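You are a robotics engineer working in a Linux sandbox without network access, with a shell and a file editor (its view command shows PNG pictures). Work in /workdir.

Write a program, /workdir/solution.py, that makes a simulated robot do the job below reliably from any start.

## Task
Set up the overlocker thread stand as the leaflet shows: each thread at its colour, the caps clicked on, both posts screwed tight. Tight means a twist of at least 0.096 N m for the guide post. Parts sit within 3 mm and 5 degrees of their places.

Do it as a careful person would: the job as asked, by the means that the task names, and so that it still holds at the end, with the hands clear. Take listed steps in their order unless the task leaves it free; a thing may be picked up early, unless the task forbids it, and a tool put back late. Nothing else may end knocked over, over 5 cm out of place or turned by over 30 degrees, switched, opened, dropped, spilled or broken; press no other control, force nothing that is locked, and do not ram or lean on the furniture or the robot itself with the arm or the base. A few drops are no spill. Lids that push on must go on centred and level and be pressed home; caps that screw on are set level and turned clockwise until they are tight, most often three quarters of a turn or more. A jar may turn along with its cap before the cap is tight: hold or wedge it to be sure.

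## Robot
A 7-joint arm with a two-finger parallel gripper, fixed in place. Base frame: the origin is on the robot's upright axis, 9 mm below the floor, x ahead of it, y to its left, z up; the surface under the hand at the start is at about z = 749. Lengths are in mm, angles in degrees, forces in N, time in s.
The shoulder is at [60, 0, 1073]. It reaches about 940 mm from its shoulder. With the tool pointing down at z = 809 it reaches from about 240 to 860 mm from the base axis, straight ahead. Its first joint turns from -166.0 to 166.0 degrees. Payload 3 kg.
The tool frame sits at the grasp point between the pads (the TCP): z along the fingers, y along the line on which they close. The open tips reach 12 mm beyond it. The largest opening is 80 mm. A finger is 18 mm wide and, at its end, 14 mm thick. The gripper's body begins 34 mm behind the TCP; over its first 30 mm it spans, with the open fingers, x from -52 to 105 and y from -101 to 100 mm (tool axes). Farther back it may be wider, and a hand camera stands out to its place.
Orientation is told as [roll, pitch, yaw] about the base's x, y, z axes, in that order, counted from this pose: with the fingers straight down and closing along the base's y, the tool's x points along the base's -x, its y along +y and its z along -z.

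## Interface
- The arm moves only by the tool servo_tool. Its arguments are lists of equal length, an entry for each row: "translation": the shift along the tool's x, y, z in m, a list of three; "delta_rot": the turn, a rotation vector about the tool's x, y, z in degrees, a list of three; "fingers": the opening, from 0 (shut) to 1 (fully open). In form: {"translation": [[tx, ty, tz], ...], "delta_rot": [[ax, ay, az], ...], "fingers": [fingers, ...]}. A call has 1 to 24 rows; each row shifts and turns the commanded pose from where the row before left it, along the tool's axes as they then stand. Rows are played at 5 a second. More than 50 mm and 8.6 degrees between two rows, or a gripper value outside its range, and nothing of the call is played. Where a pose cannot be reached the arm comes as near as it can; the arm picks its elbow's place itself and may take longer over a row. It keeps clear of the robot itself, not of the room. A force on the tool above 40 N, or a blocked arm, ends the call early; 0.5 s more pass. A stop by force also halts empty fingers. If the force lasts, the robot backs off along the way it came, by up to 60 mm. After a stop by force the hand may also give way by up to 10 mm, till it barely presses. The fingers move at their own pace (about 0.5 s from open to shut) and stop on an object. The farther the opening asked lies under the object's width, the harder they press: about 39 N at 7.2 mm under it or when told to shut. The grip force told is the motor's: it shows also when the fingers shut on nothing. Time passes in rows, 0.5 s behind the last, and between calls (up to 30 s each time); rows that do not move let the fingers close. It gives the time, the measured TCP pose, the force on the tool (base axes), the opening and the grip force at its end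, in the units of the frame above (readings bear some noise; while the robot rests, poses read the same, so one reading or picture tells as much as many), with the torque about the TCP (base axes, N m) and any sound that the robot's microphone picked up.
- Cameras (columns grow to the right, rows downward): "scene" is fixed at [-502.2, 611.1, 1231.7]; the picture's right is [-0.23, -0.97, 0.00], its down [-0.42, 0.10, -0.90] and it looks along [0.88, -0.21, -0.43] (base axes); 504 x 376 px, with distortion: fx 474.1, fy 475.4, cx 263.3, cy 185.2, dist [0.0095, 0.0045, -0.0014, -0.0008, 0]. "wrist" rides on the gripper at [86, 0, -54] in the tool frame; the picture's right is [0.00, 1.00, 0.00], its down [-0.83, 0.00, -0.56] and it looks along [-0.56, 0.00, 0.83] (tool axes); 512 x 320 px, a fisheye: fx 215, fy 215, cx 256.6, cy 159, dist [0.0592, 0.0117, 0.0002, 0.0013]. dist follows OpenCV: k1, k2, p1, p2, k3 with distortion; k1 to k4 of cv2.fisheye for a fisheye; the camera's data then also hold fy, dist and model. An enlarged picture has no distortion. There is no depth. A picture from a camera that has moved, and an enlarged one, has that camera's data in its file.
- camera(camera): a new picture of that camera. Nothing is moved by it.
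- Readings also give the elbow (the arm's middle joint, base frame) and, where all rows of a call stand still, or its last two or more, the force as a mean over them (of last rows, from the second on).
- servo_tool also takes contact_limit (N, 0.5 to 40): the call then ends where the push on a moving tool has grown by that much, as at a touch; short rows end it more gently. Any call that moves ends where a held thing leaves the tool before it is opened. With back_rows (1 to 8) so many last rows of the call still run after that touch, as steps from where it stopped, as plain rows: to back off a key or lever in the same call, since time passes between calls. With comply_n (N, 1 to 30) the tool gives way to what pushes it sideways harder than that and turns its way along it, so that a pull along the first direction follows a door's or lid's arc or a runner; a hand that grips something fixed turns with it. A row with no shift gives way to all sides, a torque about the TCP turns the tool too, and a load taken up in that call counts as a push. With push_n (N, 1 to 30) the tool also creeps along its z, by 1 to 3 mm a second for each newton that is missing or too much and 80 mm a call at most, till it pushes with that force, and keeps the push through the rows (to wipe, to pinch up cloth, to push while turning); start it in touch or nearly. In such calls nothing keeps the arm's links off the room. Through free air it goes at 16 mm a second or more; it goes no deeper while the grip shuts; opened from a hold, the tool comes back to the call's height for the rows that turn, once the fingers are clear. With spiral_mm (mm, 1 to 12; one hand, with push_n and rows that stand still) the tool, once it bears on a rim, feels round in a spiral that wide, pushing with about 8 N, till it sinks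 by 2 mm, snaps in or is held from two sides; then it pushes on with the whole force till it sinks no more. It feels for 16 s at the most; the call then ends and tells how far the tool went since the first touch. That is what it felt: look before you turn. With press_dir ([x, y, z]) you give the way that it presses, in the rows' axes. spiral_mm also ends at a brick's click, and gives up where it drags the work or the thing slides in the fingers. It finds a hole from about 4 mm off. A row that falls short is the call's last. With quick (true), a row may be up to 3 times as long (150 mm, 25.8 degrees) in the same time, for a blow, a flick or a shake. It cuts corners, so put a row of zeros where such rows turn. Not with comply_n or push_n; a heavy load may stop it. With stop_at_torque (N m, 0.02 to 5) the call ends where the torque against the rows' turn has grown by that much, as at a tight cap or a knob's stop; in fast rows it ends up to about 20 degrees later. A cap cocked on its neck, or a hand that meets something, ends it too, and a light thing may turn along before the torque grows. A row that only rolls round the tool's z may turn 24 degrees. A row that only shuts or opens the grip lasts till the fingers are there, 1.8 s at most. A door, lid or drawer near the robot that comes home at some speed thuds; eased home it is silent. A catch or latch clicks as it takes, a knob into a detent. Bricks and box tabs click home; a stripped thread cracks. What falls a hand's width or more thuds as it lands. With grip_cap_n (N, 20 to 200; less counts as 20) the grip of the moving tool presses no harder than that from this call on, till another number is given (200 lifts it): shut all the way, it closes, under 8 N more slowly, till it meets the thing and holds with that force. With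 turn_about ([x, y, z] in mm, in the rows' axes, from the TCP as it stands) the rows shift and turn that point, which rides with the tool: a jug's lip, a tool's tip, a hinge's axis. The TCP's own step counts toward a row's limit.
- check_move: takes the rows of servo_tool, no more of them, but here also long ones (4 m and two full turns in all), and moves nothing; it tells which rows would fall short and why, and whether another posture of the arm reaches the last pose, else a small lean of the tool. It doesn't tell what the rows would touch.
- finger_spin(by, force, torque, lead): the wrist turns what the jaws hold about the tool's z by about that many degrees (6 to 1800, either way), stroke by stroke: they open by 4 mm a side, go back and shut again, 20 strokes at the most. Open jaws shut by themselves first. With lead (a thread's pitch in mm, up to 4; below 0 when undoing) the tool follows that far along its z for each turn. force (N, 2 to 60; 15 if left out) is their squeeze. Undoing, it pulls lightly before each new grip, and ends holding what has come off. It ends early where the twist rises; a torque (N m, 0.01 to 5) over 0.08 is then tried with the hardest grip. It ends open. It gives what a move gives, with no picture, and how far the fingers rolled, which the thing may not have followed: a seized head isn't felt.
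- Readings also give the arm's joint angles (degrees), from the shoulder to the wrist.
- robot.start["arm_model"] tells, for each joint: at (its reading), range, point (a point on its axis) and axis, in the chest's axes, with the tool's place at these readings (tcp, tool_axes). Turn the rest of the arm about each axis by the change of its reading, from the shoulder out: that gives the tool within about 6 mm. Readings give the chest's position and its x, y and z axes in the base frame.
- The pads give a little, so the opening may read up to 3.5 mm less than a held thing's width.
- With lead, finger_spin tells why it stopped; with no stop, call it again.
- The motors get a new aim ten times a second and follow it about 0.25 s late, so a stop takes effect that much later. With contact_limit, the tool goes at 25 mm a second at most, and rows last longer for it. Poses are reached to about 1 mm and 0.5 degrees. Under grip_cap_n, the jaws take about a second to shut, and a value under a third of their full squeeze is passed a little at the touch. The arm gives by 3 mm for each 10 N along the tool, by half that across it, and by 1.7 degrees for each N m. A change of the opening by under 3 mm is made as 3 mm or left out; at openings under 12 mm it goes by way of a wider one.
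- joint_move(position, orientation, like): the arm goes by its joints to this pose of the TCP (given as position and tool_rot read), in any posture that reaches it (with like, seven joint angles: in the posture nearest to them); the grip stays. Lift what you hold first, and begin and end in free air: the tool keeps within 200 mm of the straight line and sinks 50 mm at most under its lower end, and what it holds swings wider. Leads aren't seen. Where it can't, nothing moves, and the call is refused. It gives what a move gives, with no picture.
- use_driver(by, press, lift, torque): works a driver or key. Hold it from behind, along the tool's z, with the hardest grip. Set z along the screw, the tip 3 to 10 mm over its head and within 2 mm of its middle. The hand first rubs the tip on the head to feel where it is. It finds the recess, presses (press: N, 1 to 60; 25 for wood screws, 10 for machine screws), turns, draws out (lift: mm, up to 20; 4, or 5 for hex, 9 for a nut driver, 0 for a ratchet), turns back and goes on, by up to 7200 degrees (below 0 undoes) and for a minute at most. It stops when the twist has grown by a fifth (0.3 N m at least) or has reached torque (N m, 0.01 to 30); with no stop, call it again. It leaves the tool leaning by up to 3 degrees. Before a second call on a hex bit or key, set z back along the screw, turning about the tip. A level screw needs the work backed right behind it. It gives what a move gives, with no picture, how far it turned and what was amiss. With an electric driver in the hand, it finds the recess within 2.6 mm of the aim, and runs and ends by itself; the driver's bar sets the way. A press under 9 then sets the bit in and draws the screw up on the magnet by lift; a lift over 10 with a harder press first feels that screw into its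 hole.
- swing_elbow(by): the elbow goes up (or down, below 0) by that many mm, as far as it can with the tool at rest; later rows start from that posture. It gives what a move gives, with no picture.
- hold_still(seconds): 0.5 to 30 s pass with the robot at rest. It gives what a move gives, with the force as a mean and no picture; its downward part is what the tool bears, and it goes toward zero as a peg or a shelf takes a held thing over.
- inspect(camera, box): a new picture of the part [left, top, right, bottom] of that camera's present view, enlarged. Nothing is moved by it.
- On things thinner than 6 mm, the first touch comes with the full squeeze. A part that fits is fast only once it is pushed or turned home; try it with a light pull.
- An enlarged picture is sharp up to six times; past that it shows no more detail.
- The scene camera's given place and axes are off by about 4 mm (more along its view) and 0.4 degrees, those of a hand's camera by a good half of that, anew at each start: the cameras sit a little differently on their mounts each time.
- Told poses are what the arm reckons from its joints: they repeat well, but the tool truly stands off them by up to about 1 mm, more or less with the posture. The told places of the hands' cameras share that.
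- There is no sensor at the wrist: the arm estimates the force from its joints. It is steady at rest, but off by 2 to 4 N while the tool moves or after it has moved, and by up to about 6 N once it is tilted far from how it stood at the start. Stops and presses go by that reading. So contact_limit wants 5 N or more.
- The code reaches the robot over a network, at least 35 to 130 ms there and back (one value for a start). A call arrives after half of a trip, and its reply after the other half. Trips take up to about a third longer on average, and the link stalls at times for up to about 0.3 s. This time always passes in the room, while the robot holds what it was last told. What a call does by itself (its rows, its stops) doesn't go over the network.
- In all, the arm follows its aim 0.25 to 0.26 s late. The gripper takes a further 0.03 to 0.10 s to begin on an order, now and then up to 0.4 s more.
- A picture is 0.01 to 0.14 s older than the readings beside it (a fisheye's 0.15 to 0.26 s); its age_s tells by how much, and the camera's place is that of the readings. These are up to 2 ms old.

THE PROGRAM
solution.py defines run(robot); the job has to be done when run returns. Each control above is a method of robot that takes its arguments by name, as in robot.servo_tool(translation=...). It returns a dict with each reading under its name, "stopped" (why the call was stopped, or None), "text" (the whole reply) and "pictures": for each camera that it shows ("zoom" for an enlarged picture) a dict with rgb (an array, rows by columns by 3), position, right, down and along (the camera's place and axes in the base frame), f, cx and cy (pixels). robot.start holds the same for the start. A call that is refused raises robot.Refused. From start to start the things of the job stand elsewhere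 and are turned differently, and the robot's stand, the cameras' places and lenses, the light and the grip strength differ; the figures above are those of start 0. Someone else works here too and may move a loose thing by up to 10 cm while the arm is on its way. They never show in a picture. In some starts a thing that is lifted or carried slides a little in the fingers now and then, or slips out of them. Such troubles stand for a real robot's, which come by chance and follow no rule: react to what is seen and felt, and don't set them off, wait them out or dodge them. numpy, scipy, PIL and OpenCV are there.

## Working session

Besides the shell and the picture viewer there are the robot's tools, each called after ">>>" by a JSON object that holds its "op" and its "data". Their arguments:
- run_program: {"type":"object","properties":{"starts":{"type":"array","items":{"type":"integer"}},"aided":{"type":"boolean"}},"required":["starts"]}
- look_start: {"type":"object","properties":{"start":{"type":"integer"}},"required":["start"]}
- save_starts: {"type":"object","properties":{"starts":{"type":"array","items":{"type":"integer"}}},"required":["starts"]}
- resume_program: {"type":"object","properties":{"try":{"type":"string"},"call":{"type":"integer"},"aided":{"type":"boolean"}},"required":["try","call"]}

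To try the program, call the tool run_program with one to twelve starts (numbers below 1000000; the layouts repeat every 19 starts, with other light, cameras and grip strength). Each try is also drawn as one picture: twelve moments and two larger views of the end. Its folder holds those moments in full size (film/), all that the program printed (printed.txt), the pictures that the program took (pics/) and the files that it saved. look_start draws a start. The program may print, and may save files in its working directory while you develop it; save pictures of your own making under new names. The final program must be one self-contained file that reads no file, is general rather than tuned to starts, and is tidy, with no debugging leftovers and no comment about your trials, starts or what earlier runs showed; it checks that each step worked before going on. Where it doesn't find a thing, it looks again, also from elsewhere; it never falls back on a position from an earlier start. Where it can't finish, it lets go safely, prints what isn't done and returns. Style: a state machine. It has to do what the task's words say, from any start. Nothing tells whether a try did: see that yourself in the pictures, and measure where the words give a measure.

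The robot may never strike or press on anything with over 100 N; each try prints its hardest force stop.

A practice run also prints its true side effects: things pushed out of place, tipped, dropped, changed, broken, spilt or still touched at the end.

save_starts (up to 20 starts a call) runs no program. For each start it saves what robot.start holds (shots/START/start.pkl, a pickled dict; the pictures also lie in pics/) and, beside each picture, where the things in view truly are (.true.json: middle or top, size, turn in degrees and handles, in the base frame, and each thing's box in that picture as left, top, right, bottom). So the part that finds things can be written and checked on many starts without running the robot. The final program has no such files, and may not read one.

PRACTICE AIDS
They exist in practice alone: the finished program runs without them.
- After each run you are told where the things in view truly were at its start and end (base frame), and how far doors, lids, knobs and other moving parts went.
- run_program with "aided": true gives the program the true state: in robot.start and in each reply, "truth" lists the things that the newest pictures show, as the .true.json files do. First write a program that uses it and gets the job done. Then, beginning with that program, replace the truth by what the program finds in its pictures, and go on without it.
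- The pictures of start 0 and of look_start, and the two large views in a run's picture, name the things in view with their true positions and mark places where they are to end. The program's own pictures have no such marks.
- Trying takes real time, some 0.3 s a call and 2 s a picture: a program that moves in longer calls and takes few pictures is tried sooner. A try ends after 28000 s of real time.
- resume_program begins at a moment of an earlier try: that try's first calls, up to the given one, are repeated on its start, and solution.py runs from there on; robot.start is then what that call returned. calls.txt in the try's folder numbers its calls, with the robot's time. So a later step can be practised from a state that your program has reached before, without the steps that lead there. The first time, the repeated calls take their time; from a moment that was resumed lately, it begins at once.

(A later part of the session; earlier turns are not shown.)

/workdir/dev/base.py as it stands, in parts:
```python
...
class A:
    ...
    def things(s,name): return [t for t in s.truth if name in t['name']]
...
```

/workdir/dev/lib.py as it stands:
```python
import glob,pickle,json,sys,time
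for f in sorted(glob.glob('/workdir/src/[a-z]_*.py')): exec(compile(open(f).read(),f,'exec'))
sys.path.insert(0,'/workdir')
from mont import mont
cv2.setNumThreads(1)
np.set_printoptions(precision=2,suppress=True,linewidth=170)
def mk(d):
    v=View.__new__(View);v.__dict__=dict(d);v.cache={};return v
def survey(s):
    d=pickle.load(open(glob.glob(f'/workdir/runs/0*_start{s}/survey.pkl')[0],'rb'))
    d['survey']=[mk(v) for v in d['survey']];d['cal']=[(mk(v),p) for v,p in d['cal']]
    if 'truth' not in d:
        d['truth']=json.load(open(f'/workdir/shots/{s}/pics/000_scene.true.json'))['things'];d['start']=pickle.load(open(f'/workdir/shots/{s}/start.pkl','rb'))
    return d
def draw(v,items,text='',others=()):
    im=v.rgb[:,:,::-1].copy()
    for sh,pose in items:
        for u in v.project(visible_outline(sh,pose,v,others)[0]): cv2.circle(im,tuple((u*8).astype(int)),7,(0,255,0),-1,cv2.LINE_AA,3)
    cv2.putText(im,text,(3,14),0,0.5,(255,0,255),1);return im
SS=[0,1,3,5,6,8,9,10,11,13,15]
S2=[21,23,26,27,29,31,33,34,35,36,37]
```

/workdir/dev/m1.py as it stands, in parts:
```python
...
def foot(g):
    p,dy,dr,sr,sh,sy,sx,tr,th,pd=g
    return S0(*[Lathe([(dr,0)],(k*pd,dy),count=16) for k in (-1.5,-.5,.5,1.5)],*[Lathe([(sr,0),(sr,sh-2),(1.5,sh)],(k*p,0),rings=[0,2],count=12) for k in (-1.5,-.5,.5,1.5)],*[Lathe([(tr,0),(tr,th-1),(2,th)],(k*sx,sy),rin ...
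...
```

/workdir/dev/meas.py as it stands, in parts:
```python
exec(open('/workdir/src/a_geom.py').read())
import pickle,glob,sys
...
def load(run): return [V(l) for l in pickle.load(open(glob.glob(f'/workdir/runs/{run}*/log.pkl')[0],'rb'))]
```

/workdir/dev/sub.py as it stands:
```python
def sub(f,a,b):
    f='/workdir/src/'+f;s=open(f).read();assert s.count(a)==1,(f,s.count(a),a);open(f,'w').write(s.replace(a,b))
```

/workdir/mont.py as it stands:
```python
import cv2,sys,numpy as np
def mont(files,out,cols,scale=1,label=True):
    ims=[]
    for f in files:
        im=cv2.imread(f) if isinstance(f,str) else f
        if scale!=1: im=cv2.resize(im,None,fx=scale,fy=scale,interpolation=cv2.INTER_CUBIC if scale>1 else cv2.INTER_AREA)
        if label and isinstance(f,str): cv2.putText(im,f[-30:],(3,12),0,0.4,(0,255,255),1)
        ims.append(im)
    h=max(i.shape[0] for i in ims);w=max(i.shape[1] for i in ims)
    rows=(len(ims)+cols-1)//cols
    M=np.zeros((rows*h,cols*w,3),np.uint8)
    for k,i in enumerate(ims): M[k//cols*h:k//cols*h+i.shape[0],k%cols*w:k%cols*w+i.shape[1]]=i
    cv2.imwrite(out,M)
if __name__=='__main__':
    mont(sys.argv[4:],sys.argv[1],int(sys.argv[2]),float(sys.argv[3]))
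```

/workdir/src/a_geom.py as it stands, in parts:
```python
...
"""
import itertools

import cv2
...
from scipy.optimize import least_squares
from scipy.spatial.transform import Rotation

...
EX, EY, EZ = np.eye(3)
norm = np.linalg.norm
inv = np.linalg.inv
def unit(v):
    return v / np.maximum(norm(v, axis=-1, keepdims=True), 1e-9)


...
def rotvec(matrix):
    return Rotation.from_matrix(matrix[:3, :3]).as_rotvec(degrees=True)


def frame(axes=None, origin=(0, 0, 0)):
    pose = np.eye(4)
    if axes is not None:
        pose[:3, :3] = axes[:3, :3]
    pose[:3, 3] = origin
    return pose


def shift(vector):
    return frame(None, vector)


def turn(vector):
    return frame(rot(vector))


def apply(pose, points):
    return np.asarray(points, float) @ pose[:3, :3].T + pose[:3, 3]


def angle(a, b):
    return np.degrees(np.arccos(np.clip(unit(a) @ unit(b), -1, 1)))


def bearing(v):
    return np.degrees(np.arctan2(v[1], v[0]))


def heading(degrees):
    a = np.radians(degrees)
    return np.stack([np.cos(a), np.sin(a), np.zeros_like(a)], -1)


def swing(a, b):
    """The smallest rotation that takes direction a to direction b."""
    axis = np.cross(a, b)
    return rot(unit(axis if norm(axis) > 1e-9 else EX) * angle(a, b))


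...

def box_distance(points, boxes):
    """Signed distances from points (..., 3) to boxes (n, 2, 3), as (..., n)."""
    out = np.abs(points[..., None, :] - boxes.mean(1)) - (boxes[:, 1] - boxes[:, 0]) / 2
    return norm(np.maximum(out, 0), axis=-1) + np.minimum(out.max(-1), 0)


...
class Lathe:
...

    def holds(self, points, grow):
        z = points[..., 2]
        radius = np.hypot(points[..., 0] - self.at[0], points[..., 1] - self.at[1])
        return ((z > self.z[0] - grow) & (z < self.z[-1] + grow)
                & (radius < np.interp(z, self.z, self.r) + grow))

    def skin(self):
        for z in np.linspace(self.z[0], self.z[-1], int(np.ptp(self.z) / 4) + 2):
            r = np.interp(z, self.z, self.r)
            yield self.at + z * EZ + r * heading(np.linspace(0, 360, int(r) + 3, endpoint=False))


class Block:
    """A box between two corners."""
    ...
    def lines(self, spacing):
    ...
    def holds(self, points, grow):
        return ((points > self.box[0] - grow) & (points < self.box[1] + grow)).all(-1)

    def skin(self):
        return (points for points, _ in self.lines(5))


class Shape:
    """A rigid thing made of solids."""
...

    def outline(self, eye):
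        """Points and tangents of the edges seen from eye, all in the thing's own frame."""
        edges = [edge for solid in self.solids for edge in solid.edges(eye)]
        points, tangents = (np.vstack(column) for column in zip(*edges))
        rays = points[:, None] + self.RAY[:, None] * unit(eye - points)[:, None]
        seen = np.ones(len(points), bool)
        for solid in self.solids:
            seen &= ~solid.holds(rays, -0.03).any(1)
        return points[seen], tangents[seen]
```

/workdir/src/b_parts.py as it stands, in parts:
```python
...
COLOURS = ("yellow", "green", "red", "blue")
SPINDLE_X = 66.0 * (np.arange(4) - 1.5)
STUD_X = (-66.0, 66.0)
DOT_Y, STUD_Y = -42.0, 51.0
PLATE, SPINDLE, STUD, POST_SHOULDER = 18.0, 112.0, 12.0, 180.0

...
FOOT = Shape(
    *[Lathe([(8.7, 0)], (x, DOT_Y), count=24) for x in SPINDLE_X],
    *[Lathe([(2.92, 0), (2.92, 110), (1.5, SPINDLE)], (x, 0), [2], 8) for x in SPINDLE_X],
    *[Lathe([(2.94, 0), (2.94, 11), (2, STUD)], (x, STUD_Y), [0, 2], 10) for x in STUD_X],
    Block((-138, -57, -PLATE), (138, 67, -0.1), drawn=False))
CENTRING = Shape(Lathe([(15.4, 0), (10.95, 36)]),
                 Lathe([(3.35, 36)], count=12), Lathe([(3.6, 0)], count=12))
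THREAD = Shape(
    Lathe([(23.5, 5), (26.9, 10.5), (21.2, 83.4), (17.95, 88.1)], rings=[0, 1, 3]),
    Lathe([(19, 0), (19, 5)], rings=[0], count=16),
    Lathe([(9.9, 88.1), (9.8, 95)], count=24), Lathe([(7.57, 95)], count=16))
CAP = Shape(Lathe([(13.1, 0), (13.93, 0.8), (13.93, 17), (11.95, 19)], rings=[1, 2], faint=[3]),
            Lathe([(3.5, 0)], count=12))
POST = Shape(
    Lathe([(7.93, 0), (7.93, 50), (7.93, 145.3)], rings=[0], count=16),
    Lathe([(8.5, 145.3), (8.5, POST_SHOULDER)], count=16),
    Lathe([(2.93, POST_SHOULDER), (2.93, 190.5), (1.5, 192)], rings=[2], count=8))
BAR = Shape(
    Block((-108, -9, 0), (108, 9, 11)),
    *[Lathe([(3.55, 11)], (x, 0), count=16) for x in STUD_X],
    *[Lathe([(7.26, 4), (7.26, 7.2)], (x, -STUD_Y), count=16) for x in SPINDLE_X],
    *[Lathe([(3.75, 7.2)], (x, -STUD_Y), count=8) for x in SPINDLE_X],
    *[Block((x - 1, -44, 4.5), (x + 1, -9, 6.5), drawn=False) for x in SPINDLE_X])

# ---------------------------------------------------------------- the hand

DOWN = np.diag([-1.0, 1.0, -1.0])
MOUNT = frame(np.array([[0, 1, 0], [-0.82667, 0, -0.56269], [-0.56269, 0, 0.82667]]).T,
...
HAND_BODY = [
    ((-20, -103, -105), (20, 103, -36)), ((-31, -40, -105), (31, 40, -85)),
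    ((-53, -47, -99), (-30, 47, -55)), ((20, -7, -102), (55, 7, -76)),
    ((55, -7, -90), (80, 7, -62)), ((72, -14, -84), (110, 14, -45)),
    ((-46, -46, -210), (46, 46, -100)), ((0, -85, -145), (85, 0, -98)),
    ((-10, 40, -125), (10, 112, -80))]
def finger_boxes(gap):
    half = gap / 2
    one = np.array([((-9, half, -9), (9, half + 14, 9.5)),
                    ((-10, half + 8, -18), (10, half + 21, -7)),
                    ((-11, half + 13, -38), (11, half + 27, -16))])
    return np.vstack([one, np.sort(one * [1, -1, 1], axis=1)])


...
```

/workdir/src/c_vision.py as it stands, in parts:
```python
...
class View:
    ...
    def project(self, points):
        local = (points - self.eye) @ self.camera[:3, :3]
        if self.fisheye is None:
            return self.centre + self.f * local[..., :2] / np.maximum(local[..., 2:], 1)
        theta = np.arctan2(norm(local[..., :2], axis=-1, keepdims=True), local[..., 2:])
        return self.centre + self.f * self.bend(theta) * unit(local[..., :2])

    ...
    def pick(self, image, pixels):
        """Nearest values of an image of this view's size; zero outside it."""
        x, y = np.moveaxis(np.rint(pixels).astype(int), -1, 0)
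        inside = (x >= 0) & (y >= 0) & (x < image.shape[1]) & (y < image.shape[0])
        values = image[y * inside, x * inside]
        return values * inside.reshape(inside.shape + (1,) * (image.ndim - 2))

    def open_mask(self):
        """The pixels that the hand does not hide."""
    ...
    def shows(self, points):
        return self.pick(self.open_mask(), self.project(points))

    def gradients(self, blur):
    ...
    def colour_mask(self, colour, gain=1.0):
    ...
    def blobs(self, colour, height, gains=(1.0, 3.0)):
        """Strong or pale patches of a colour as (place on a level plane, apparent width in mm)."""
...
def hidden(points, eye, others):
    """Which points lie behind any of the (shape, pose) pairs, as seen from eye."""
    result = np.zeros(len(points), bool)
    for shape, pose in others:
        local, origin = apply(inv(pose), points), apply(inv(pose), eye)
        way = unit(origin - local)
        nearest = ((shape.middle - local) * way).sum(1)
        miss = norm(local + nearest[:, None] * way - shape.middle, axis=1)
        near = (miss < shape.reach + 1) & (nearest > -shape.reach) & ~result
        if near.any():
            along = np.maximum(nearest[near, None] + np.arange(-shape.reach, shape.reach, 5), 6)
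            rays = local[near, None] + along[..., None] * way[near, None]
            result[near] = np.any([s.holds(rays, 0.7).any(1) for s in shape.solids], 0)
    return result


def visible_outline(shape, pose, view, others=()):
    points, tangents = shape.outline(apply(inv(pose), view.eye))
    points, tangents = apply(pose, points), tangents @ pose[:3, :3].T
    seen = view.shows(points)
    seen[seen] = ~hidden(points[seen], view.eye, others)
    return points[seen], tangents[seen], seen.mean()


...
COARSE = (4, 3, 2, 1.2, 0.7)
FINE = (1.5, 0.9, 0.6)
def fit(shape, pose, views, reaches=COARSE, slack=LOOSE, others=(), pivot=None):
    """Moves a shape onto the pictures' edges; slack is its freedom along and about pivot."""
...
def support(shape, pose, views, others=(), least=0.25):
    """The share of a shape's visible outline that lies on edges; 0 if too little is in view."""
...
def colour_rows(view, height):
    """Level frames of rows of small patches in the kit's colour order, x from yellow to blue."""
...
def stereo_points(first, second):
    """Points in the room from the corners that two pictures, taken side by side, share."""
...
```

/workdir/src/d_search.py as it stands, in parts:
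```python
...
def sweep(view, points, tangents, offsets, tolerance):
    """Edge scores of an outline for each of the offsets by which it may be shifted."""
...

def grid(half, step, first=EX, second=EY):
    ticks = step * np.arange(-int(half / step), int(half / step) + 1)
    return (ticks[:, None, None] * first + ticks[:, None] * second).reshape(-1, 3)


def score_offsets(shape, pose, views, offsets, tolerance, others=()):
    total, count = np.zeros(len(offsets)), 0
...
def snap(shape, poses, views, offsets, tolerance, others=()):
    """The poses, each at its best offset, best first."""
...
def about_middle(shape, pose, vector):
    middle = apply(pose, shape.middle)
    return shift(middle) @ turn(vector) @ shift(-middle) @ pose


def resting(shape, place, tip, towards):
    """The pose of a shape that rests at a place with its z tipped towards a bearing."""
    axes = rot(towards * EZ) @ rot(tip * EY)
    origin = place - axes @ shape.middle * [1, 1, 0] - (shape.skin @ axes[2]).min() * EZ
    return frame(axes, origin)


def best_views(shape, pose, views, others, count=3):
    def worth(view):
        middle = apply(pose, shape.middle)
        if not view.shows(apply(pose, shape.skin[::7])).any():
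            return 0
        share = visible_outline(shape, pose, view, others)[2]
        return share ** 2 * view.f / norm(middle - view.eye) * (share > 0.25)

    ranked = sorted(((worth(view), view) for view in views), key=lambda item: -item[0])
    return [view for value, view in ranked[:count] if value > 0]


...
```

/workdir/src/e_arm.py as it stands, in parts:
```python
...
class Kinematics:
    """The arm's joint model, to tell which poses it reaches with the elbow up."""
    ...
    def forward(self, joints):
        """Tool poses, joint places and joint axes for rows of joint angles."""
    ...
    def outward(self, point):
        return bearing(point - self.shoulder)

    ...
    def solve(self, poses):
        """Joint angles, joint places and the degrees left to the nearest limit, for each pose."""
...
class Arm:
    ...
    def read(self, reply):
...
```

View /workdir/pics/m1.png

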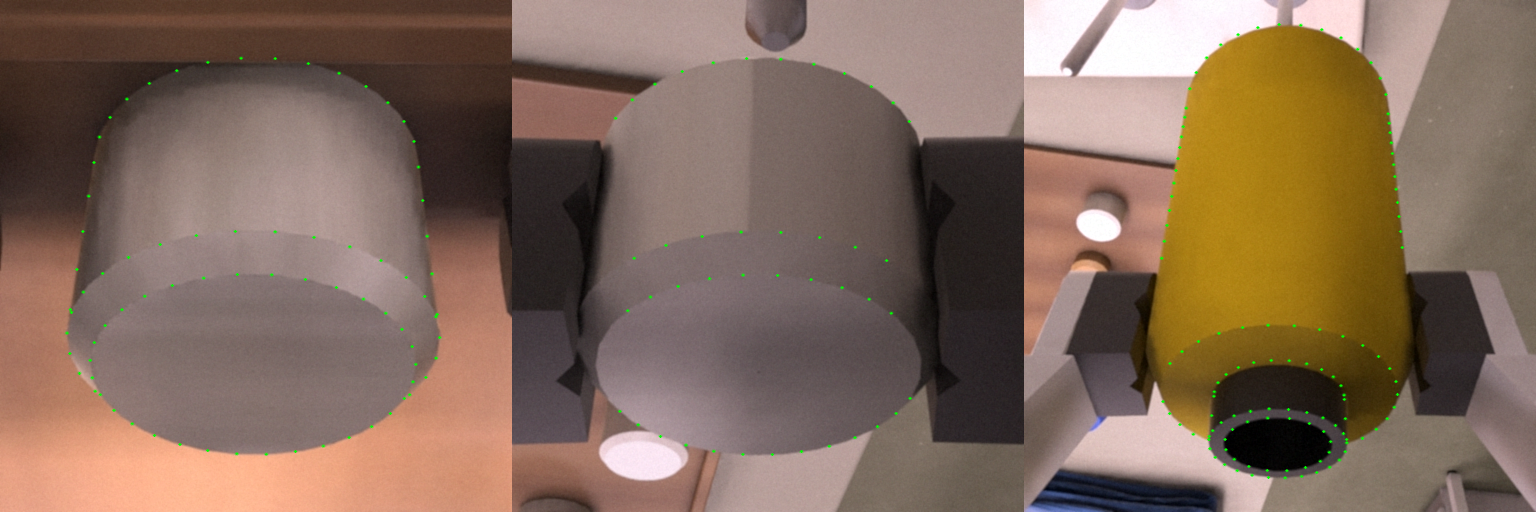

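```bash
cd /workdir && python3 - <<'EOF'
exec(open('dev/sub.py').read())
sub('b_parts.py','(13.1, 0), (13.93, 0.8)','(12.9, 0), (13.93, 1)')
sub('b_parts.py','''
# ---------------------------------------------------------------- the hand
''','''# The leaflet's z is the normal of its printed face and its y runs up that face.
LEAFLET = Shape(Block((-235, 0, -8), (235, 315, 0)))

# ---------------------------------------------------------------- the hand
''')
sub('a_geom.py','''        return (points for points, _ in self.lines(5))
''','''        yield box_skin([self.box], 4)
''')
sub('a_geom.py','''def box_distance(points, boxes):
    """Signed distances from points (..., 3) to boxes (n, 2, 3), as (..., n)."""
    out = np.abs(points[..., None, :] - boxes.mean(1)) - (boxes[:, 1] - boxes[:, 0]) / 2
    return norm(np.maximum(out, 0), axis=-1) + np.minimum(out.max(-1), 0)
''','''def height_of(pose):
    return pose[2, 3]


def at_height(pose, height):
    return shift((height - height_of(pose)) * EZ) @ pose


def box_skin(boxes, spacing):
    """Points on the faces of boxes, each given by two corners."""
    skins = []
    for low, high in np.array(boxes, float):
        ticks = [np.linspace(a, b, int(np.ceil((b - a) / spacing)) + 1) for a, b in zip(low, high)]
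        points = np.stack(np.meshgrid(*ticks), -1).reshape(-1, 3)
        skins.append(points[((points == low) | (points == high)).any(1)])
    return np.vstack(skins)


def grid(half, step, first=EX, second=EY):
    ticks = step * np.arange(-int(half / step), int(half / step) + 1)
    return (ticks[:, None, None] * first + ticks[:, None] * second).reshape(-1, 3)
''')
sub('a_geom.py','''    def outline(self, eye):''','''    def holds(self, points, grow):
        return np.any([solid.holds(points, grow) for solid in self.solids], 0)

    def outline(self, eye):''')
sub('a_geom.py','''        seen = np.ones(len(points), bool)
        for solid in self.solids:
            seen &= ~solid.holds(rays, -0.03).any(1)
''','''        seen = ~self.holds(rays, -0.03).any(1)
''')
sub('a_geom.py','''int(r) + 3, endpoint''','''int(1.6 * r) + 3, endpoint''')
sub('a_geom.py','from scipy.spatial.transform','from scipy.spatial import cKDTree\nfrom scipy.spatial.transform')
sub('c_vision.py','np.any([s.holds(rays, 0.7).any(1) for s in shape.solids], 0)','shape.holds(rays, 0.7).any(1)')
sub('c_vision.py','''        return self.pick(self.open_mask(), self.project(points))
''','''        """Which points are in the picture, beside the fingers or between them."""
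        pixels, local = self.project(points), apply(inv(self.tool), points)
        between = ((np.abs(local[..., 1]) < self.gap / 2 - 0.3) & (norm(local, axis=-1) < 34)
                   & ((pixels > 3) & (pixels < np.array(self.rgb.shape[1::-1]) - 4)).all(-1))
        return self.pick(self.open_mask(), pixels) | between
''')
s=open('src/d_search.py').read()
head=s[:s.index('def best_views')]
head=head.replace('''def grid(half, step, first=EX, second=EY):
    ticks = step * np.arange(-int(half / step), int(half / step) + 1)
    return (ticks[:, None, None] * first + ticks[:, None] * second).reshape(-1, 3)


''','')
tail='''def best_views(shape, pose, views, others, count=4):
    """The views that show a shape best, each from a side of its own."""
    middle = apply(pose, shape.middle)

    def worth(view):
        if not view.shows(apply(pose, shape.skin[::7])).any():
            return 0
        share = visible_outline(shape, pose, view, others)[2]
        return share ** 2 * view.f / norm(middle - view.eye) * (share > 0.25)

    chosen = []
    for value, view in sorted(((worth(view), view) for view in views), key=lambda item: -item[0]):
        if value > 0 and all(angle(view.eye - middle, v.eye - middle) > 12 for v in chosen):
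            chosen.append(view)
    return chosen[:count]


def patch(view, pose, radius, height):
    """Median brightness and tint on a ring about a thing's axis; NaN where it is out of view."""
    points = apply(pose, radius * heading(np.arange(0, 360, 30)) + height * EZ)
    pixels = view.project(points[view.shows(points)])
    if not len(pixels):
        return np.nan, np.full(2, np.nan)
    return (np.median(view.pick(view.rgb, pixels).mean(1)),
            np.median(view.pick(view.tint(), pixels), 0))


def hole_depth(view, pose, height):
    """How much darker the middle of an end face is than the face."""
    return 1 - patch(view, pose, 1.5, height)[0] / (patch(view, pose, 7.5, height)[0] + 1)


def overlaps(shape, pose, others):
    """Whether a shape would share its space with one of the (shape, pose) pairs."""
    core = apply(pose, shape.middle + 0.6 * (shape.skin[::3] - shape.middle))
    return any(other.holds(apply(inv(at), core), 0).mean() > 0.1 for other, at in others
               if norm(apply(at, other.middle) - core[0]) < other.reach + 2 * shape.reach)


def fit_stand(pose, views, spread, others=(), shape=FOOT, slack=(10, 10, 10, 2, 2, 5)):
    """The foot's best fit within spread mm of a pose, as (support, pose)."""
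    starts = [pose @ turn(a * EZ) for a in (0, -spread / 5, spread / 5)]
    pose = snap(shape, starts, views, grid(spread, 1.5), 1.5, others)[0]
    pose = fit(shape, pose, views, COARSE[1:], np.minimum(slack, (10, 10, 10, 0.5, 0.5, 5)), others)
    pose = fit(shape, pose, views, FINE, slack, others)
    return support(shape, pose, views, others, least=0.1), pose


def find_foot_in(view, table, others=()):
    """The foot's pose by its row of coloured dots, or None."""
    for _, row, stretch in colour_rows(view, table + PLATE):
        row[:3, 3] = view.eye + (row[:3, 3] - view.eye) * stretch
        rough = row @ shift(-DOT_Y * EY)
        score, pose = fit_stand(rough, [view], 8, [(shape, rough @ at) for shape, at in others])
        if score > 0.55:
            return pose
    return None


# ---------------------------------------------------------------- kinds of parts

TILE = 72.0
Grasp = collections.namedtuple("Grasp", "held width pitch cost")


class Kind:
    """A sort of part: how it rests, looks, is gripped and goes on its seat."""

    name, shape = "", None
    lying, leans, sure = 90.0, (13, 23), 0.6    # tilts at rest; least support of a sighting
    grips = ()                  # where it is gripped from above, from the side, from below
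    turns = range(0, 360, 15)   # turns about its z that leave it the same
    entry = SPINDLE             # height over its seat at which it meets its pin
    engaged = 0.0               # height under which it is safely on that pin
    drop = 0.0                  # height at which it is let go
    proud = 2.0                 # height at which it may stand until it is fastened
    fastening = None

    def looks_right(self, pose, view):
        return True

    def width(self, height):
        return 2 * np.abs(self.shape.skin[np.abs(self.shape.skin[:, 2] - height) < 13, 1]).max()

    def grasps(self):
        """Ways to hold it: pitched about the closing line, and drawn back from the table."""
        for pitch, back in itertools.product(range(-165, 181, 15), (0, 5, 11)):
            height = self.grips[(abs(pitch) > 60) + (abs(pitch) > 105)]
            tool = frame(DOWN, height * EZ) @ turn(pitch * EY) @ shift(-back * EZ)
            if back < 6 or 30 < abs(pitch) < 150:
                yield Grasp(inv(tool), self.width(height), pitch, 2 * back)

    def rests(self, place, fallen):
        if not fallen:
            return [resting(self.shape, place, 0, 0)]
        step = 30 if self.shape.reach < 30 else 15 if self.shape.reach < 60 else 6
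        return [resting(self.shape, place, 180, 0)] + [
            resting(self.shape, place, self.lying, a) for a in range(0, 360, step)]

    def variants(self, pose):
        """Poses near a rough one from which to start a fit."""
        if abs(pose[2, 2]) < 0.7:
            turns = [180 * EZ] + [a * 50 / self.shape.reach * EZ for a in (-6, -3, 3, 6)]
        else:
            turns = [a * heading(b) for a in self.leans for b in np.arange(0, 360, 600 / a)]
            pose = about_middle(self.shape, pose,
                                rotvec(swing(pose[:3, 2], np.sign(pose[2, 2]) * EZ)))
        return [pose] + [about_middle(self.shape, pose, vector) for vector in turns]

    def guesses(self, view, table, tiles, fallen):
        """Rough poses in one picture as (score, pose)."""
        offsets = grid(TILE / 2, 2.0)
        side = int(np.sqrt(len(offsets)))
        for place in tiles[view.shows(tiles[:, None] + grid(TILE, TILE / 2)).any(1)]:
            for pose in self.rests(place + 3 * EZ, fallen):
                points, tangents = self.shape.outline(apply(inv(pose), view.eye))
                every = slice(None, None, max(1, len(points) // 40))
                scores = sweep(view, apply(pose, points[every]), tangents[every] @ pose[:3, :3].T,
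                               offsets, 2.0)
                tops = cv2.dilate(scores.reshape(side, side), np.ones((15, 15))).ravel()
                for k in np.flatnonzero((scores >= tops) & (scores > 0.2)):
                    yield scores[k], shift(offsets[k]) @ pose

    def settle(self, rough, views, others, spread=6):
        """The best fit near a rough pose as (support, pose)."""
        views = best_views(self.shape, rough, views, others)
        best = 0.0, rough
        if not views:
            return best
        offsets = np.vstack([grid(spread, 1.5) + z * EZ for z in (-3, 0, 3)])
        starts = snap(self.shape, [rough] + self.variants(rough), views, offsets, 1.5, others)
        for start in [rough] + starts[:3]:
            pose = fit(self.shape, start, views, COARSE[1:], others=others)
            score = support(self.shape, pose, views, others)
            if score > best[0] and np.mean([self.looks_right(pose, v) for v in views]) >= 0.5:
                best = score, pose
        return best


class Centring(Kind):
    name, shape, lying, grips = "centring cone", CENTRING, 97.0, (27, 18, 10)
    engaged, drop = 95.0, 52.0

    def looks_right(self, pose, view):
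        brightness, tint = patch(view, pose, 7.5, 30)
        if angle(pose[:3, 2], view.eye - pose[:3, 3]) < 55 and hole_depth(view, pose, 36) < 0.15:
            return False
        return not (norm(tint) > 0.35 or brightness < 25)


class Cap(Kind):
    name, shape, grips = "cap", CAP, (13, 9.5, 6)
    entry, engaged, proud, fastening = SPINDLE - CAP_SEAT, 8.0, 13.0, "press"

    def looks_right(self, pose, view):
        seen_from = angle(pose[:3, 2], view.eye - pose[:3, 3])
        if seen_from < 65 and abs(hole_depth(view, pose, 19)) > 0.12:
            return False
        if seen_from > 115 and hole_depth(view, pose, 0) < 0.08:
            return False
        brightness, tint = patch(view, pose, 7, 19 if seen_from < 90 else 0)
        dull = pose[2, 2] > 0.7 and brightness < 0.8 * patch(view, pose, 26, 10)[0]
        return not (norm(tint) > 0.25 or dull)


class Thread(Kind):
    shape, lying, leans, sure, grips = THREAD, 94.4, (8,), 0.5, (77.5, 50, 22)
    engaged = 25.0

    def __init__(self, colour):
        self.colour = colour
        self.name = f"{colour} thread"

    def looks_right(self, pose, view):
        body = apply(pose, 0.8 * (self.shape.skin[::3] - self.shape.middle) + self.shape.middle)
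        pixels = view.project(body[view.shows(body)])
        return view.pick(view.colour_mask(self.colour, 1.3), pixels).sum() > 0.4 * len(pixels)

    def guesses(self, view, table, tiles, fallen):
        for place, width in view.blobs(self.colour, table + 40, (1.0,)):
            if width > 25 and norm((tiles - place)[:, :2], axis=1).min() < TILE:
                place[2] = table + (PLATE if fallen else 2)
                offsets = grid(min(width / 2 + 6, 70), 3.0)
                for pose in self.rests(place, False) + self.rests(place, True):
                    scores = score_offsets(self.shape, pose, [view], offsets, 3.0)
                    pose = shift(offsets[scores.argmax()]) @ pose
                    if scores.max() > 0.15 and self.looks_right(pose, view):
                        yield scores.max(), pose


class Post(Kind):
    name, shape, leans, grips = "guide post", POST, (), (164, 100, 22)
    entry, engaged, proud, fastening = STUD, 7.0, 7.0, "screw"

    def looks_right(self, pose, view):
        return not patch(view, pose, 3, 158)[0] > 90


class Bar(Kind):
    name, shape, turns = "guide bar", BAR, (0,)
    entry, engaged = POST.height - POST_SHOULDER, 5.0

    def grasps(self):
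        for side, pitch, back in itertools.product((0, 180), range(-30, 31, 15), (0, 6)):
            tool = turn(side * EZ) @ frame(DOWN, (7 + back) * EZ) @ turn(pitch * EY)
            yield Grasp(inv(tool), 18.0, pitch, 2 * back)

    def variants(self, pose):
        return [about_middle(self.shape, pose, a * EZ) for a in (-3, -1.5, 1.5, 3)]

    def guesses(self, view, table, tiles, fallen):
        for height in (30, 50, 80, 110, 140) if fallen else (6, 13, 20):
            for _, row, _ in colour_rows(view, table + height):
                pose = row @ shift((0, STUD_Y, -6))
                offsets = grid(4, 2.0)
                scores = score_offsets(self.shape, pose, [view], offsets, 2.0)
                yield scores.max(), shift(offsets[scores.argmax()]) @ pose


def detect(kind, views, table, tiles, others, wanted, fallen=False):
    """Up to wanted (support, pose) of a kind on some tiles of the table, besides known things."""
    guesses = [guess for view in views for guess in kind.guesses(view, table, tiles, fallen)]
    guesses = sorted(guesses, key=lambda guess: -guess[0])[:1500]
    scores = np.array([score for score, _ in guesses])
    marks = np.array([apply(pose, kind.shape.middle) for _, pose in guesses])
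    axes = np.array([pose[:3, 2] for _, pose in guesses])
    backed = [np.sort(np.append(scores[(norm(marks - mark, axis=1) < 9) & (axes @ axis > 0.99)],
                                0.15))[-2:].sum() for mark, axis in zip(marks, axes)]
    found, tried = [], []
    for k in np.argsort(-scores - backed):
        known = others + [(kind.shape, pose) for _, pose in found]
        if len(tried) >= 12 + 4 * wanted or sum(score > 0.78 for score, _ in found) >= wanted:
            break
        if any(norm(marks[k] - marks[j]) < 10 and axes[k] @ axes[j] > 0.9
               for j in tried) or overlaps(kind.shape, guesses[k][1], known):
            continue
        tried.append(k)
        score, pose = kind.settle(guesses[k][1], views, known)
        low = apply(pose, kind.shape.skin)[:, 2].min() - table
        if (score > kind.sure and -7 < low < (150 if fallen else 24)
                and not overlaps(kind.shape, pose, known)):
            found.append((score, pose))
    return sorted(found, key=lambda item: -item[0])[:wanted]
'''
open('src/d_search.py','w').write(head+tail)
sub('a_geom.py','import itertools\n','import collections\nimport itertools\n')
sub('b_parts.py','PLATE, SPINDLE, STUD, POST_SHOULDER = 18.0, 112.0, 12.0, 180.0','PLATE, SPINDLE, CAP_SEAT, STUD, POST_SHOULDER = 18.0, 112.0, 96.3, 12.0, 180.0')
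EOF
cat > src/f_room.py <<'EOF'


# ---------------------------------------------------------------- the room


def find_leaflet(cloud, table):
    """The leaflet's pose from the largest steep plane in a point cloud, or None."""
    points = cloud[cloud[:, 2] > table + 20]
    if len(points) < 100:
        return None
    a, b, c = points[np.random.default_rng(0).integers(len(points), size=(3, 1500))]
    normals = unit(np.cross(b - a, c - a))
    near = np.abs(points @ normals.T - (normals * a).sum(1)) < 4
    points = points[near[:, (near.sum(0) * (np.abs(np.abs(normals[:, 2]) - 0.5) < 0.1)).argmax()]]
    points = points[norm(points - np.median(points, 0), axis=1) < 290]
    if len(points) < 100:
        return None
    middle = points.mean(0)
    normal = np.linalg.svd(points - middle, full_matrices=False)[2][2]
    normal *= np.sign(normal[2])
    across = unit(np.cross(EZ, normal))
    up = np.cross(normal, across)
    middle += across * np.percentile((points - middle) @ across, (1, 99)).mean()
    return frame(np.array([across, up, normal]).T, middle + up * (table - middle[2]) / up[2])


def find_clutter(cloud, table, things):
    """Points of things on the table other than the given (shape, pose) pairs, thickened."""
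    points = cloud[(cloud[:, 2] > table + 25) & (cloud[:, 2] < table + 300)]
    known = cKDTree(np.vstack([apply(pose, shape.skin) for shape, pose in things])[:, :2])
    points = points[known.query(points[:, :2])[0] > 30]
    if len(points):
        points = points[cKDTree(points).query(points, 5)[0][:, -1] < 25]
    return (points[:, None] + grid(8, 4)).reshape(-1, 3)


def find_spots(views, table, things, cell=4.0):
    """Bare places of the table, as points and the free radius about each."""
    places = grid(1100, cell) + (table + 2) * EZ
    side = int(np.sqrt(len(places)))
    seen, plain = np.zeros((2, len(places)))
    for view in views:
        slope = np.hypot(*(norm(g, axis=2) for g in view.gradients(2.0)))
        shown = view.shows(places)
        seen += shown
        plain += shown & view.pick(cv2.dilate(slope, np.ones((5, 5))) < 9, view.project(places))
    bare = ((plain > 0.6 * seen) & (seen > 1)).reshape(side, side).astype(np.uint8)
    room = cell * cv2.distanceTransform(bare, cv2.DIST_L2, 5)
    patches = cv2.connectedComponents((room > 14).astype(np.uint8))[1]
    corners = np.array([apply(pose, shape.middle)[1::-1] for shape, pose in things]) / cell
    among = cv2.fillConvexPoly(np.zeros_like(bare), cv2.convexHull(np.int32(corners + side // 2)), 1)
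    free = (np.isin(patches, patches[among > 0]) & (room > 25)
            & (cell * cv2.distanceTransform(1 - among, cv2.DIST_L2, 5) < 220))
    free[np.arange(side) % 4 > 0] = free[:, np.arange(side) % 4 > 0] = False
    return places[free.ravel()] - 2 * EZ, room[free]


class Relief:
    """A height map of things, to tell whether something can come down among them."""

    CELL = 1.0

    def __init__(self, points):
        self.corner = points[:, :2].min(0) - 40
        cells = self.cells(points)
        self.maps = {0: np.zeros(cells.max(0) + int(40 / self.CELL), np.float32)}
        np.maximum.at(self.maps[0], tuple(cells.T), points[:, 2])

    def cells(self, points):
        return np.rint((points[..., :2] - self.corner) / self.CELL).astype(int)

    def depth(self, points, margin):
        """How far sets of points (..., n, 3) must rise to keep a margin from everything."""
        if margin not in self.maps:
            size = 2 * int(round(margin / self.CELL)) + 1
            disc = cv2.getStructuringElement(cv2.MORPH_ELLIPSE, (size, size))
            self.maps[margin] = cv2.dilate(self.maps[0], disc) + margin
        heights = self.maps[margin]
        x, y = np.moveaxis(np.clip(self.cells(points), 0, np.array(heights.shape) - 1), -1, 0)
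        return (heights[x, y] - points[..., 2]).max(-1)


BODY_SKIN = box_skin(HAND_BODY, 9)
BALL = np.vstack([np.cos(dip) * heading(np.arange(0, 360, 15)) - np.sin(dip) * EZ
                  for dip in np.radians((0, 25, 45, 60, 75))])
Move = collections.namedtuple("Move", "cost tool grasp goal")
NO_MOVE = Move(np.inf, None, None, None)


def cheapest(moves):
    return min(moves, key=lambda move: move.cost, default=NO_MOVE)


def spread_out(poses, points):
    poses = np.array(poses)
    return points @ poses[:, :3, :3].transpose(0, 2, 1) + poses[:, None, :3, 3]


class Planner:
    """Rates tool poses by their clearance, lean and distance from the arm's limits."""

    def __init__(self, model, table, obstacles):
        self.model, self.table = model, table
        self.relief = Relief(obstacles)

    def links(self, tools):
        """Points on the wrist and forearm for each tool pose, and the room left in the joints."""
        joints, places, left = self.model.solve(tools)
        elbow, wrist, hinge = places[:, 3], places[:, 5], self.model.forward(joints)[2][:, 5]
        centres = [wrist, places[:, 6], wrist + 70 * hinge, wrist - 70 * hinge,
                   *(wrist + t * (elbow - wrist) for t in (0.2, 0.4, 0.6))]
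        return np.hstack([centre[:, None] + 58 * BALL for centre in centres]), left

    def crowding(self, points, margins):
        cost = np.zeros(len(points))
        for margin, price in zip(margins[::-1], (4, 10, 25, np.inf)):
            cost[self.relief.depth(points, margin) > 0] = price
        return cost

    def costs(self, tools, gap, floor):
        """The cost of each tool pose with the fingers gap apart and above a floor."""
        tools = np.array(tools)
        lean = np.degrees(np.arccos(np.clip(-tools[:, 2, 2], -1, 1)))
        roll = np.degrees(np.arcsin(np.clip(np.abs(tools[:, 2, 1]), 0, 1)))
        cost = np.where((lean < 62) & (roll < 30), 0.25 * lean + lean ** 2 / 150 + 0.4 * roll, np.inf)
        for skin, lowest, margins in ((box_skin(finger_boxes(gap), 4), floor, (1, 3, 6, 10)),
                                      (BODY_SKIN, self.table + 15, (4, 8, 14, 22))):
            left = np.isfinite(cost)
            points = spread_out(tools[left], skin)
            cost[left] += np.where(points[..., 2].min(1) < lowest, np.inf,
                                   self.crowding(points, margins))
        left = np.isfinite(cost)
        if left.any():
            points, room = self.links(np.vstack([tools[left], shift(110 * EZ) @ tools[left]]))
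            points, room = points[:left.sum()], room.reshape(2, -1).min(0)
            fits = (room > 3) & (points[..., 2].min(1) > self.table + 25)
            cost[left] += np.where(fits, 0.7 * np.maximum(25 - room, 0), np.inf)
            cost[left] += self.crowding(points, (8, 10, 14, 22))
        return cost

    def best_turn(self, kind, pose, grasp, slack, floor):
        """The cheapest way to hold a part at a pose with a grasp, over its equal turns."""
        if len(kind.turns) > 1:
            pose = pose @ turn(bearing(pose[2, :2]) * EZ)
        goals = [pose @ turn(a * EZ) for a in kind.turns]
        tools = np.array(goals) @ inv(grasp.held)
        costs = self.costs(tools, grasp.width + slack, floor) + grasp.cost
        return Move(costs.min(), tools[costs.argmin()], grasp, goals[costs.argmin()])

    def picks(self, kind, pose, steepest=180):
        """The possible ways to take a part, cheapest first."""
        floor = apply(pose, kind.shape.skin)[:, 2].min() + 0.8 - (8 if kind.shape is BAR else 0)
        tilt = angle(pose[:3, 2], EZ)
        moves = [self.best_turn(kind, pose, grasp, 8, max(floor, self.table + 0.8))
                 for grasp in kind.grasps()
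                 if abs(abs(grasp.pitch) - tilt) < 62 and abs(grasp.pitch) <= steepest]
        return sorted((move for move in moves if move.cost < np.inf), key=lambda move: move.cost)

    def onto_seat(self, kind, seat, grasp):
        """The best way to hold a part with a grasp where it is let go over its seat."""
        return self.best_turn(kind, shift(kind.drop * EZ) @ seat, grasp, 6, self.table + PLATE)

    def onto_table(self, kind, grasp, spots, tip):
        """The best way to lay a part down, tipped by an angle, so that it is easy to take."""
        places, room = spots
        skin = apply(resting(kind.shape, np.zeros(3), tip, 0), kind.shape.skin)
        radius = norm(skin[:, :2], axis=1).max()
        disc = grid(1, 0.05)
        disc = disc[norm(disc, axis=1) <= 1]
        price = np.abs(norm((places - self.model.shoulder)[:, :2], axis=1) - 620) / 12
        price += np.where(room < 0.7 * radius, np.inf, 0.5 * np.maximum(radius + 20 - room, 0))
        for reach, height, cost in ((radius + 12, 8, np.inf), (radius + 50, 45, 20), (200, 110, 8)):
            price[self.relief.depth(places[:, None] + reach * disc + height * EZ, 8) > 0] += cost
        moves = []
        for _ in range(6):
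            if not np.isfinite(price).any() or len(moves) > 5:
                break
            place, extra = places[price.argmin()], price.min()
            price[norm(places - place, axis=1) < 45] = np.inf
            for side in (180, 150, 210, 120, 240, 90, 270) if tip or len(kind.turns) == 1 else (0,):
                goal = resting(kind.shape, place, tip, self.model.outward(place) + side)
                move = self.best_turn(kind, goal, grasp, 10, self.table + 0.3)
                if move.cost < np.inf:
                    after = resting(kind.shape, place, min(tip, kind.lying), bearing(goal[:3, 1]) - 90)
                    onward = cheapest(self.picks(kind, after, 60 if tip else 0)).cost
                    if onward < np.inf:
                        moves.append(move._replace(cost=move.cost + extra + onward))
        return cheapest(moves)

    def crossing(self, way, skin, floor):
        """The lowest height at which the tool can follow a way with the points that it carries."""
        points = spread_out(way, skin)
        rise = np.maximum(self.relief.depth(points, 22), floor - points[..., 2].min(1))
        links, room = self.links(way)
        rise = np.maximum(rise, np.where(room > 0, self.relief.depth(links, 22), rise))
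        return max(height_of(pose) + up for pose, up in zip(way, rise))
EOF
cat > dev/t3.py <<'EOF'
exec(open('/workdir/dev/lib.py').read())
NM={'centring cone':'grey','cap':'cap','guide post':'post','guide bar':'bar'}
KINDS=[(Thread(c),1) for c in COLOURS]+[(Post(),2),(Bar(),1),(Centring(),4),(Cap(),4)]
for s in map(int,sys.argv[1:]):
    d=survey(s);T=d['foot'][2,3]-PLATE;known=[(FOOT,d['foot'])];S=d['survey'];t=time.time();parts=[]
    if len(S)>20:
        cloud=np.vstack([stereo_points(a,b) for a,b in zip(S[::2],S[1::2])]);L=find_leaflet(cloud,T);known.append((LEAFLET,L));V=S[::2]
    else: V=S;L=None
    tiles=grid(1100,TILE)+T*EZ;r=norm(tiles[:,:2]-[60,0],axis=1);tiles=tiles[(r>330)&(r<1020)]
    o=f'{s}:'
    for i,(kind,n) in enumerate(KINDS):
        F=detect(kind,V,T,tiles,known,n);o+=f' |'
        if len(F)<n:o+=' MISSING'
        for sc,p in F:
            parts.append((i,p));known.append((kind.shape,p));c=apply(p,kind.shape.middle if kind.shape is not BAR else (0,-24.5,5.5))
            tr=min((x for x in d['truth'] if NM.get(kind.name,'overl') in x['name']),key=lambda x:norm(c-x['centre']))
            e=norm(c-tr['centre']);dt=angle(p[:3,2],EZ)-tr['tilt']
            o+=f" {sc*100:.0f}"+(f"(e{e:.1f} t{dt:.0f}/{tr['tilt']})" if e>3 or abs(dt)>6 else '')
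    print(o,f'{time.time()-t:.0f}s',flush=True)
    pickle.dump(dict(parts=parts,foot=d['foot'],leaflet=L,clutter=find_clutter(cloud,T,known) if L is not None else np.zeros((0,3)),spots=find_spots(S,T,known),start={k:v for k,v in d['start'].items() if k!='pictures'}),open(f'/tmp/world{s}.pkl','wb'))
EOF
export OMP_NUM_THREADS=1; (python3 dev/t3.py 21 23 26 27 29 31 1 3 > /tmp/a.txt 2>&1 &  python3 dev/t3.py 33 34 35 36 37 15 5 6 > /tmp/b.txt 2>&1; wait); cat /tmp/a.txt /tmp/b.txt
```

```text
21: | 79 | 82 | 84 | 73 | 86 83 | 90 | 92 92 90 87 | 84 82 76 76 34s
23: | 82 | 87 | 79 | 67 | 81 76 | 90 | 89 83 82 80 | 80 79 75(e3.0 t15/0) 74(e3.1 t10/0) 36s
26: | 88 | 93 | 89 | 70 | 87 84 | 89 | 89 87 87 74 | 86 86(e2.9 t17/0) 81 81 32s
27: | 83 | 78 | 67 | 80 | 81 80 | 83 | 86 80 78 72 | 83 81 72(e3.2 t13/0) 71 40s
29: | 82 | 55 | 81 | 66 | 81 77 | 88 | 89 88 82 78 | 81 80 79 75 47s
31: | 76 | 87 | 77 | 80 | 84 80 | 84 | 92 84 84 70 | 86 81 81 81(e1.5 t7/0) 31s
1: | 81 | 86 | 87 | 67 | 82 80 | 92 | 91 83 81 77 | 81(e1.7 t10/0) 80 76 70 36s
3: | 72 | 84 | 83 | 68 | 85 80 | 91 | 89 87 82 77 | 92 85(e1.1 t8/0) 82 78(e2.1 t7/0) 29s
33: | 84 | 81 | 83 | 84 | 79 68 | 75 | 86 82 69 67 | 81 77 75(e1.8 t10/0) 70 50s
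34: | 94 | 86 | 86 | 71 | 86 85 | 90 | 91 91 76 74 | 88 82(e2.8 t15/0) 82 75(e3.0 t18/0) 41s
35: | 85 | 81 | 82 | 84 | 83 82 | 86 | 93 90 84 77 | 87 77 77 76 43s
36: | 90 | 86 | 86 | 73 | 84 80 | 88 | 95 88 87 84 | 82 82 80 77 35s
37: | 87 | 90 | 89 | 85 | 82 80 | 93 | 85 85 84 78 | 92(e1.4 t7/0) 79(e0.7 t8/0) 78(e1.8 t13/0) 75(e2.8 t14/0) 35s
15: | 91 | 90 | 87 | 72 | 85 81 | 92 | 92 89 77 76 | 95 85 79 79 32s
5: | 93 | 88 | 70 | 73 | 87 84 | 89 | 90 86 83 83 | 89 88(e3.0 t14/0) 86 83 21s
6: | 71 | 88 | 87 | 80 | 87 85 | 90 | 90 89 86 73 | 85 85(e3.2 t15/0) 80 77 37s
```

```bash
cd /workdir && cat > dev/t7.py <<'EOF'
exec(open('/workdir/dev/lib.py').read())
KINDS=[Thread(c) for c in COLOURS]+[Post(),Bar(),Centring(),Cap()]
for s in map(int,sys.argv[1:]):
    W=pickle.load(open(f'/tmp/world{s}.pkl','rb'));foot=W['foot'];T=foot[2,3]-PLATE;model=Kinematics(W['start']);t0=time.time()
    parts=[[KINDS[i],p,i] for i,p in W['parts']]
    im=np.zeros((400,450,3),np.uint8)
    def px(p): return (int((1150-p[1])/3.6),int((1200-p[0])/3.6))
    for p,r in zip(*W['spots']): cv2.circle(im,px(p),1,(0,int(min(255,r*3)),0),-1)
    def obst(me): return np.vstack([apply(foot,FOOT.skin),W['clutter']]+([apply(W['leaflet'],LEAFLET.skin)] if W['leaflet'] is not None else [])+[apply(q[1],q[0].shape.skin) for q in parts if q is not me])
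    for p in obst(None): cv2.circle(im,px(p),0,(200,100,int(min(255,p[2]-T))),-1)
    cv2.imwrite(f'/tmp/map{s}.png',im)
    o=f'{s}:'
    for idx in ([6],[0,1,2,3],[7],[4],[5]):
        todo=[q for q in parts if q[2] in idx];n=0;o+=' |'
        while todo:
            C=[(Planner(model,T,obst(q)).picks(q[0],q[1]),q) for q in todo]
            M,q=min(C,key=lambda c:cheapest(c[0]).cost);todo=[x for x in todo if x is not q];k=q[0]
            seat=foot@shift({6:(SPINDLE_X[n],0,0),7:(SPINDLE_X[n],0,CAP_SEAT),4:(STUD_X[n%2],STUD_Y,0),5:(0,STUD_Y,180)}.get(q[2]) or (SPINDLE_X[q[2]],0,0));n+=1
            P=obst(q);P2=P[norm((P-seat[:3,3])[:,:2],axis=1)>4];pl=Planner(model,T,P2)
            best=min([(m.cost+pl.onto_seat(k,seat,m.grasp).cost,m.cost,m.grasp.pitch) for m in M],default=(np.inf,np.inf,0))
            o+=f" {'L' if q[1][2,2]<.5 else ''}{best[0]:.0f}"+(f"/{best[1]:.0f}@{best[2]}" if best[0]>30 else '')
            if best[0]>110 and M:
                t=time.time();m=pl.onto_table(k,M[0].grasp,W['spots'],k.lying if abs(M[0].grasp.pitch)>50 else 0);o+=f"[{M[0].cost:.0f}@{M[0].grasp.pitch} {m.cost:.0f} {time.time()-t:.0f}s]"
            q[1]=seat
    print(o,f'{time.time()-t0:.0f}s',flush=True)
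EOF
export OMP_NUM_THREADS=1; (python3 dev/t7.py 21 23 26 27 29 31 1 3 > /tmp/a.txt 2>&1 &  python3 dev/t7.py 33 34 35 36 37 15 5 6 > /tmp/b.txt 2>&1; wait); cat /tmp/a.txt /tmp/b.txt; python3 mont.py pics/m1.png 3 1 /tmp/map{21,23,26,27,29,34}.png
```

```text
21: | 0 19 56/18@30 94/59@45 | 4 4 22 Linf/18@-120[18@-120 34 1s] | 4 4 4 4 | 0 0 | 1 22s
23: | 0 23 26 25 | 4 4 0 Linf/2@-90[2@-90 18 1s] | 9 10 5 7 | 0 0 | 0 26s
26: | 11 20 52/39@-15 inf/inf@0 | 4 4 0 L123/56@-60[2@-90 21 1s] | 4 4 10 5 | 0 0 | 0 26s
27: | 8 32/19@-15 62/23@-30 74/50@45 | 4 0 Linf/5@105[5@105 26 1s] 33/19@30 | 9 5 20 10 | 0 3 | 1 26s
29: | 0 23 31/16@15 31/17@-30 | 4 0 Linf/inf@0 Linf/10@-120[10@-120 27 1s] | 4 4 4 6 | 0 0 | 0 23s
31: | 5 19 38/19@15 34/20@30 | 4 4 1 0 | 5 5 12 8 | 0 0 | 1 28s
1: | 3 4 61/27@-30 inf/inf@0 | 4 4 7 Linf/2@-90[2@-90 20 1s] | 7 5 7 7 | 4 0 | 0 21s
3: | 15 27 33/19@-15 inf/inf@0 | 4 4 Linf/12@-90[12@-90 22 1s] Linf/7@-105[7@-105 28 1s] | 4 12 6 6 | 0 0 | 1 22s
33: | 5 9 27 64/50@-30 | 4 4 0 3 | 4 5 10 7 | 0 0 | 2 24s
34: | 8 22 67/34@30 56/43@-30 | 4 0 4 Linf/2@-90[2@-90 26 1s] | 5 11 12 9 | 0 7 | 1 26s
35: | 4 18 56/17@-30 52/39@30 | 4 4 0 7 | 4 5 5 14 | 0 0 | 1 27s
36: | 0 4 58/24@-30 59/34@45 | 4 0 19 Linf/4@-105[4@-105 25 1s] | 4 4 4 9 | 0 0 | 1 28s
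37: | 5 44/25@15 51/38@-15 107/61@45 | 4 4 0 3 | 10 6 10 6 | 0 0 | 0 26s
15: | 7 22 66/28@30 56/43@30 | 0 4 4 Linf/2@-90[2@-90 26 1s] | 5 5 5 12 | 0 7 | 1 21s
5: | 15 23 52/13@-30 80/57@30 | 4 6 L107/18@-60 Linf/2@-90[2@-90 19 1s] | 9 4 6 5 | 0 0 | 0 21s
6: | 0 8 27 26 | 4 0 4 Linf/27@-120[27@-120 38 1s] | 4 4 9 4 | 0 10 | 1 23s
```

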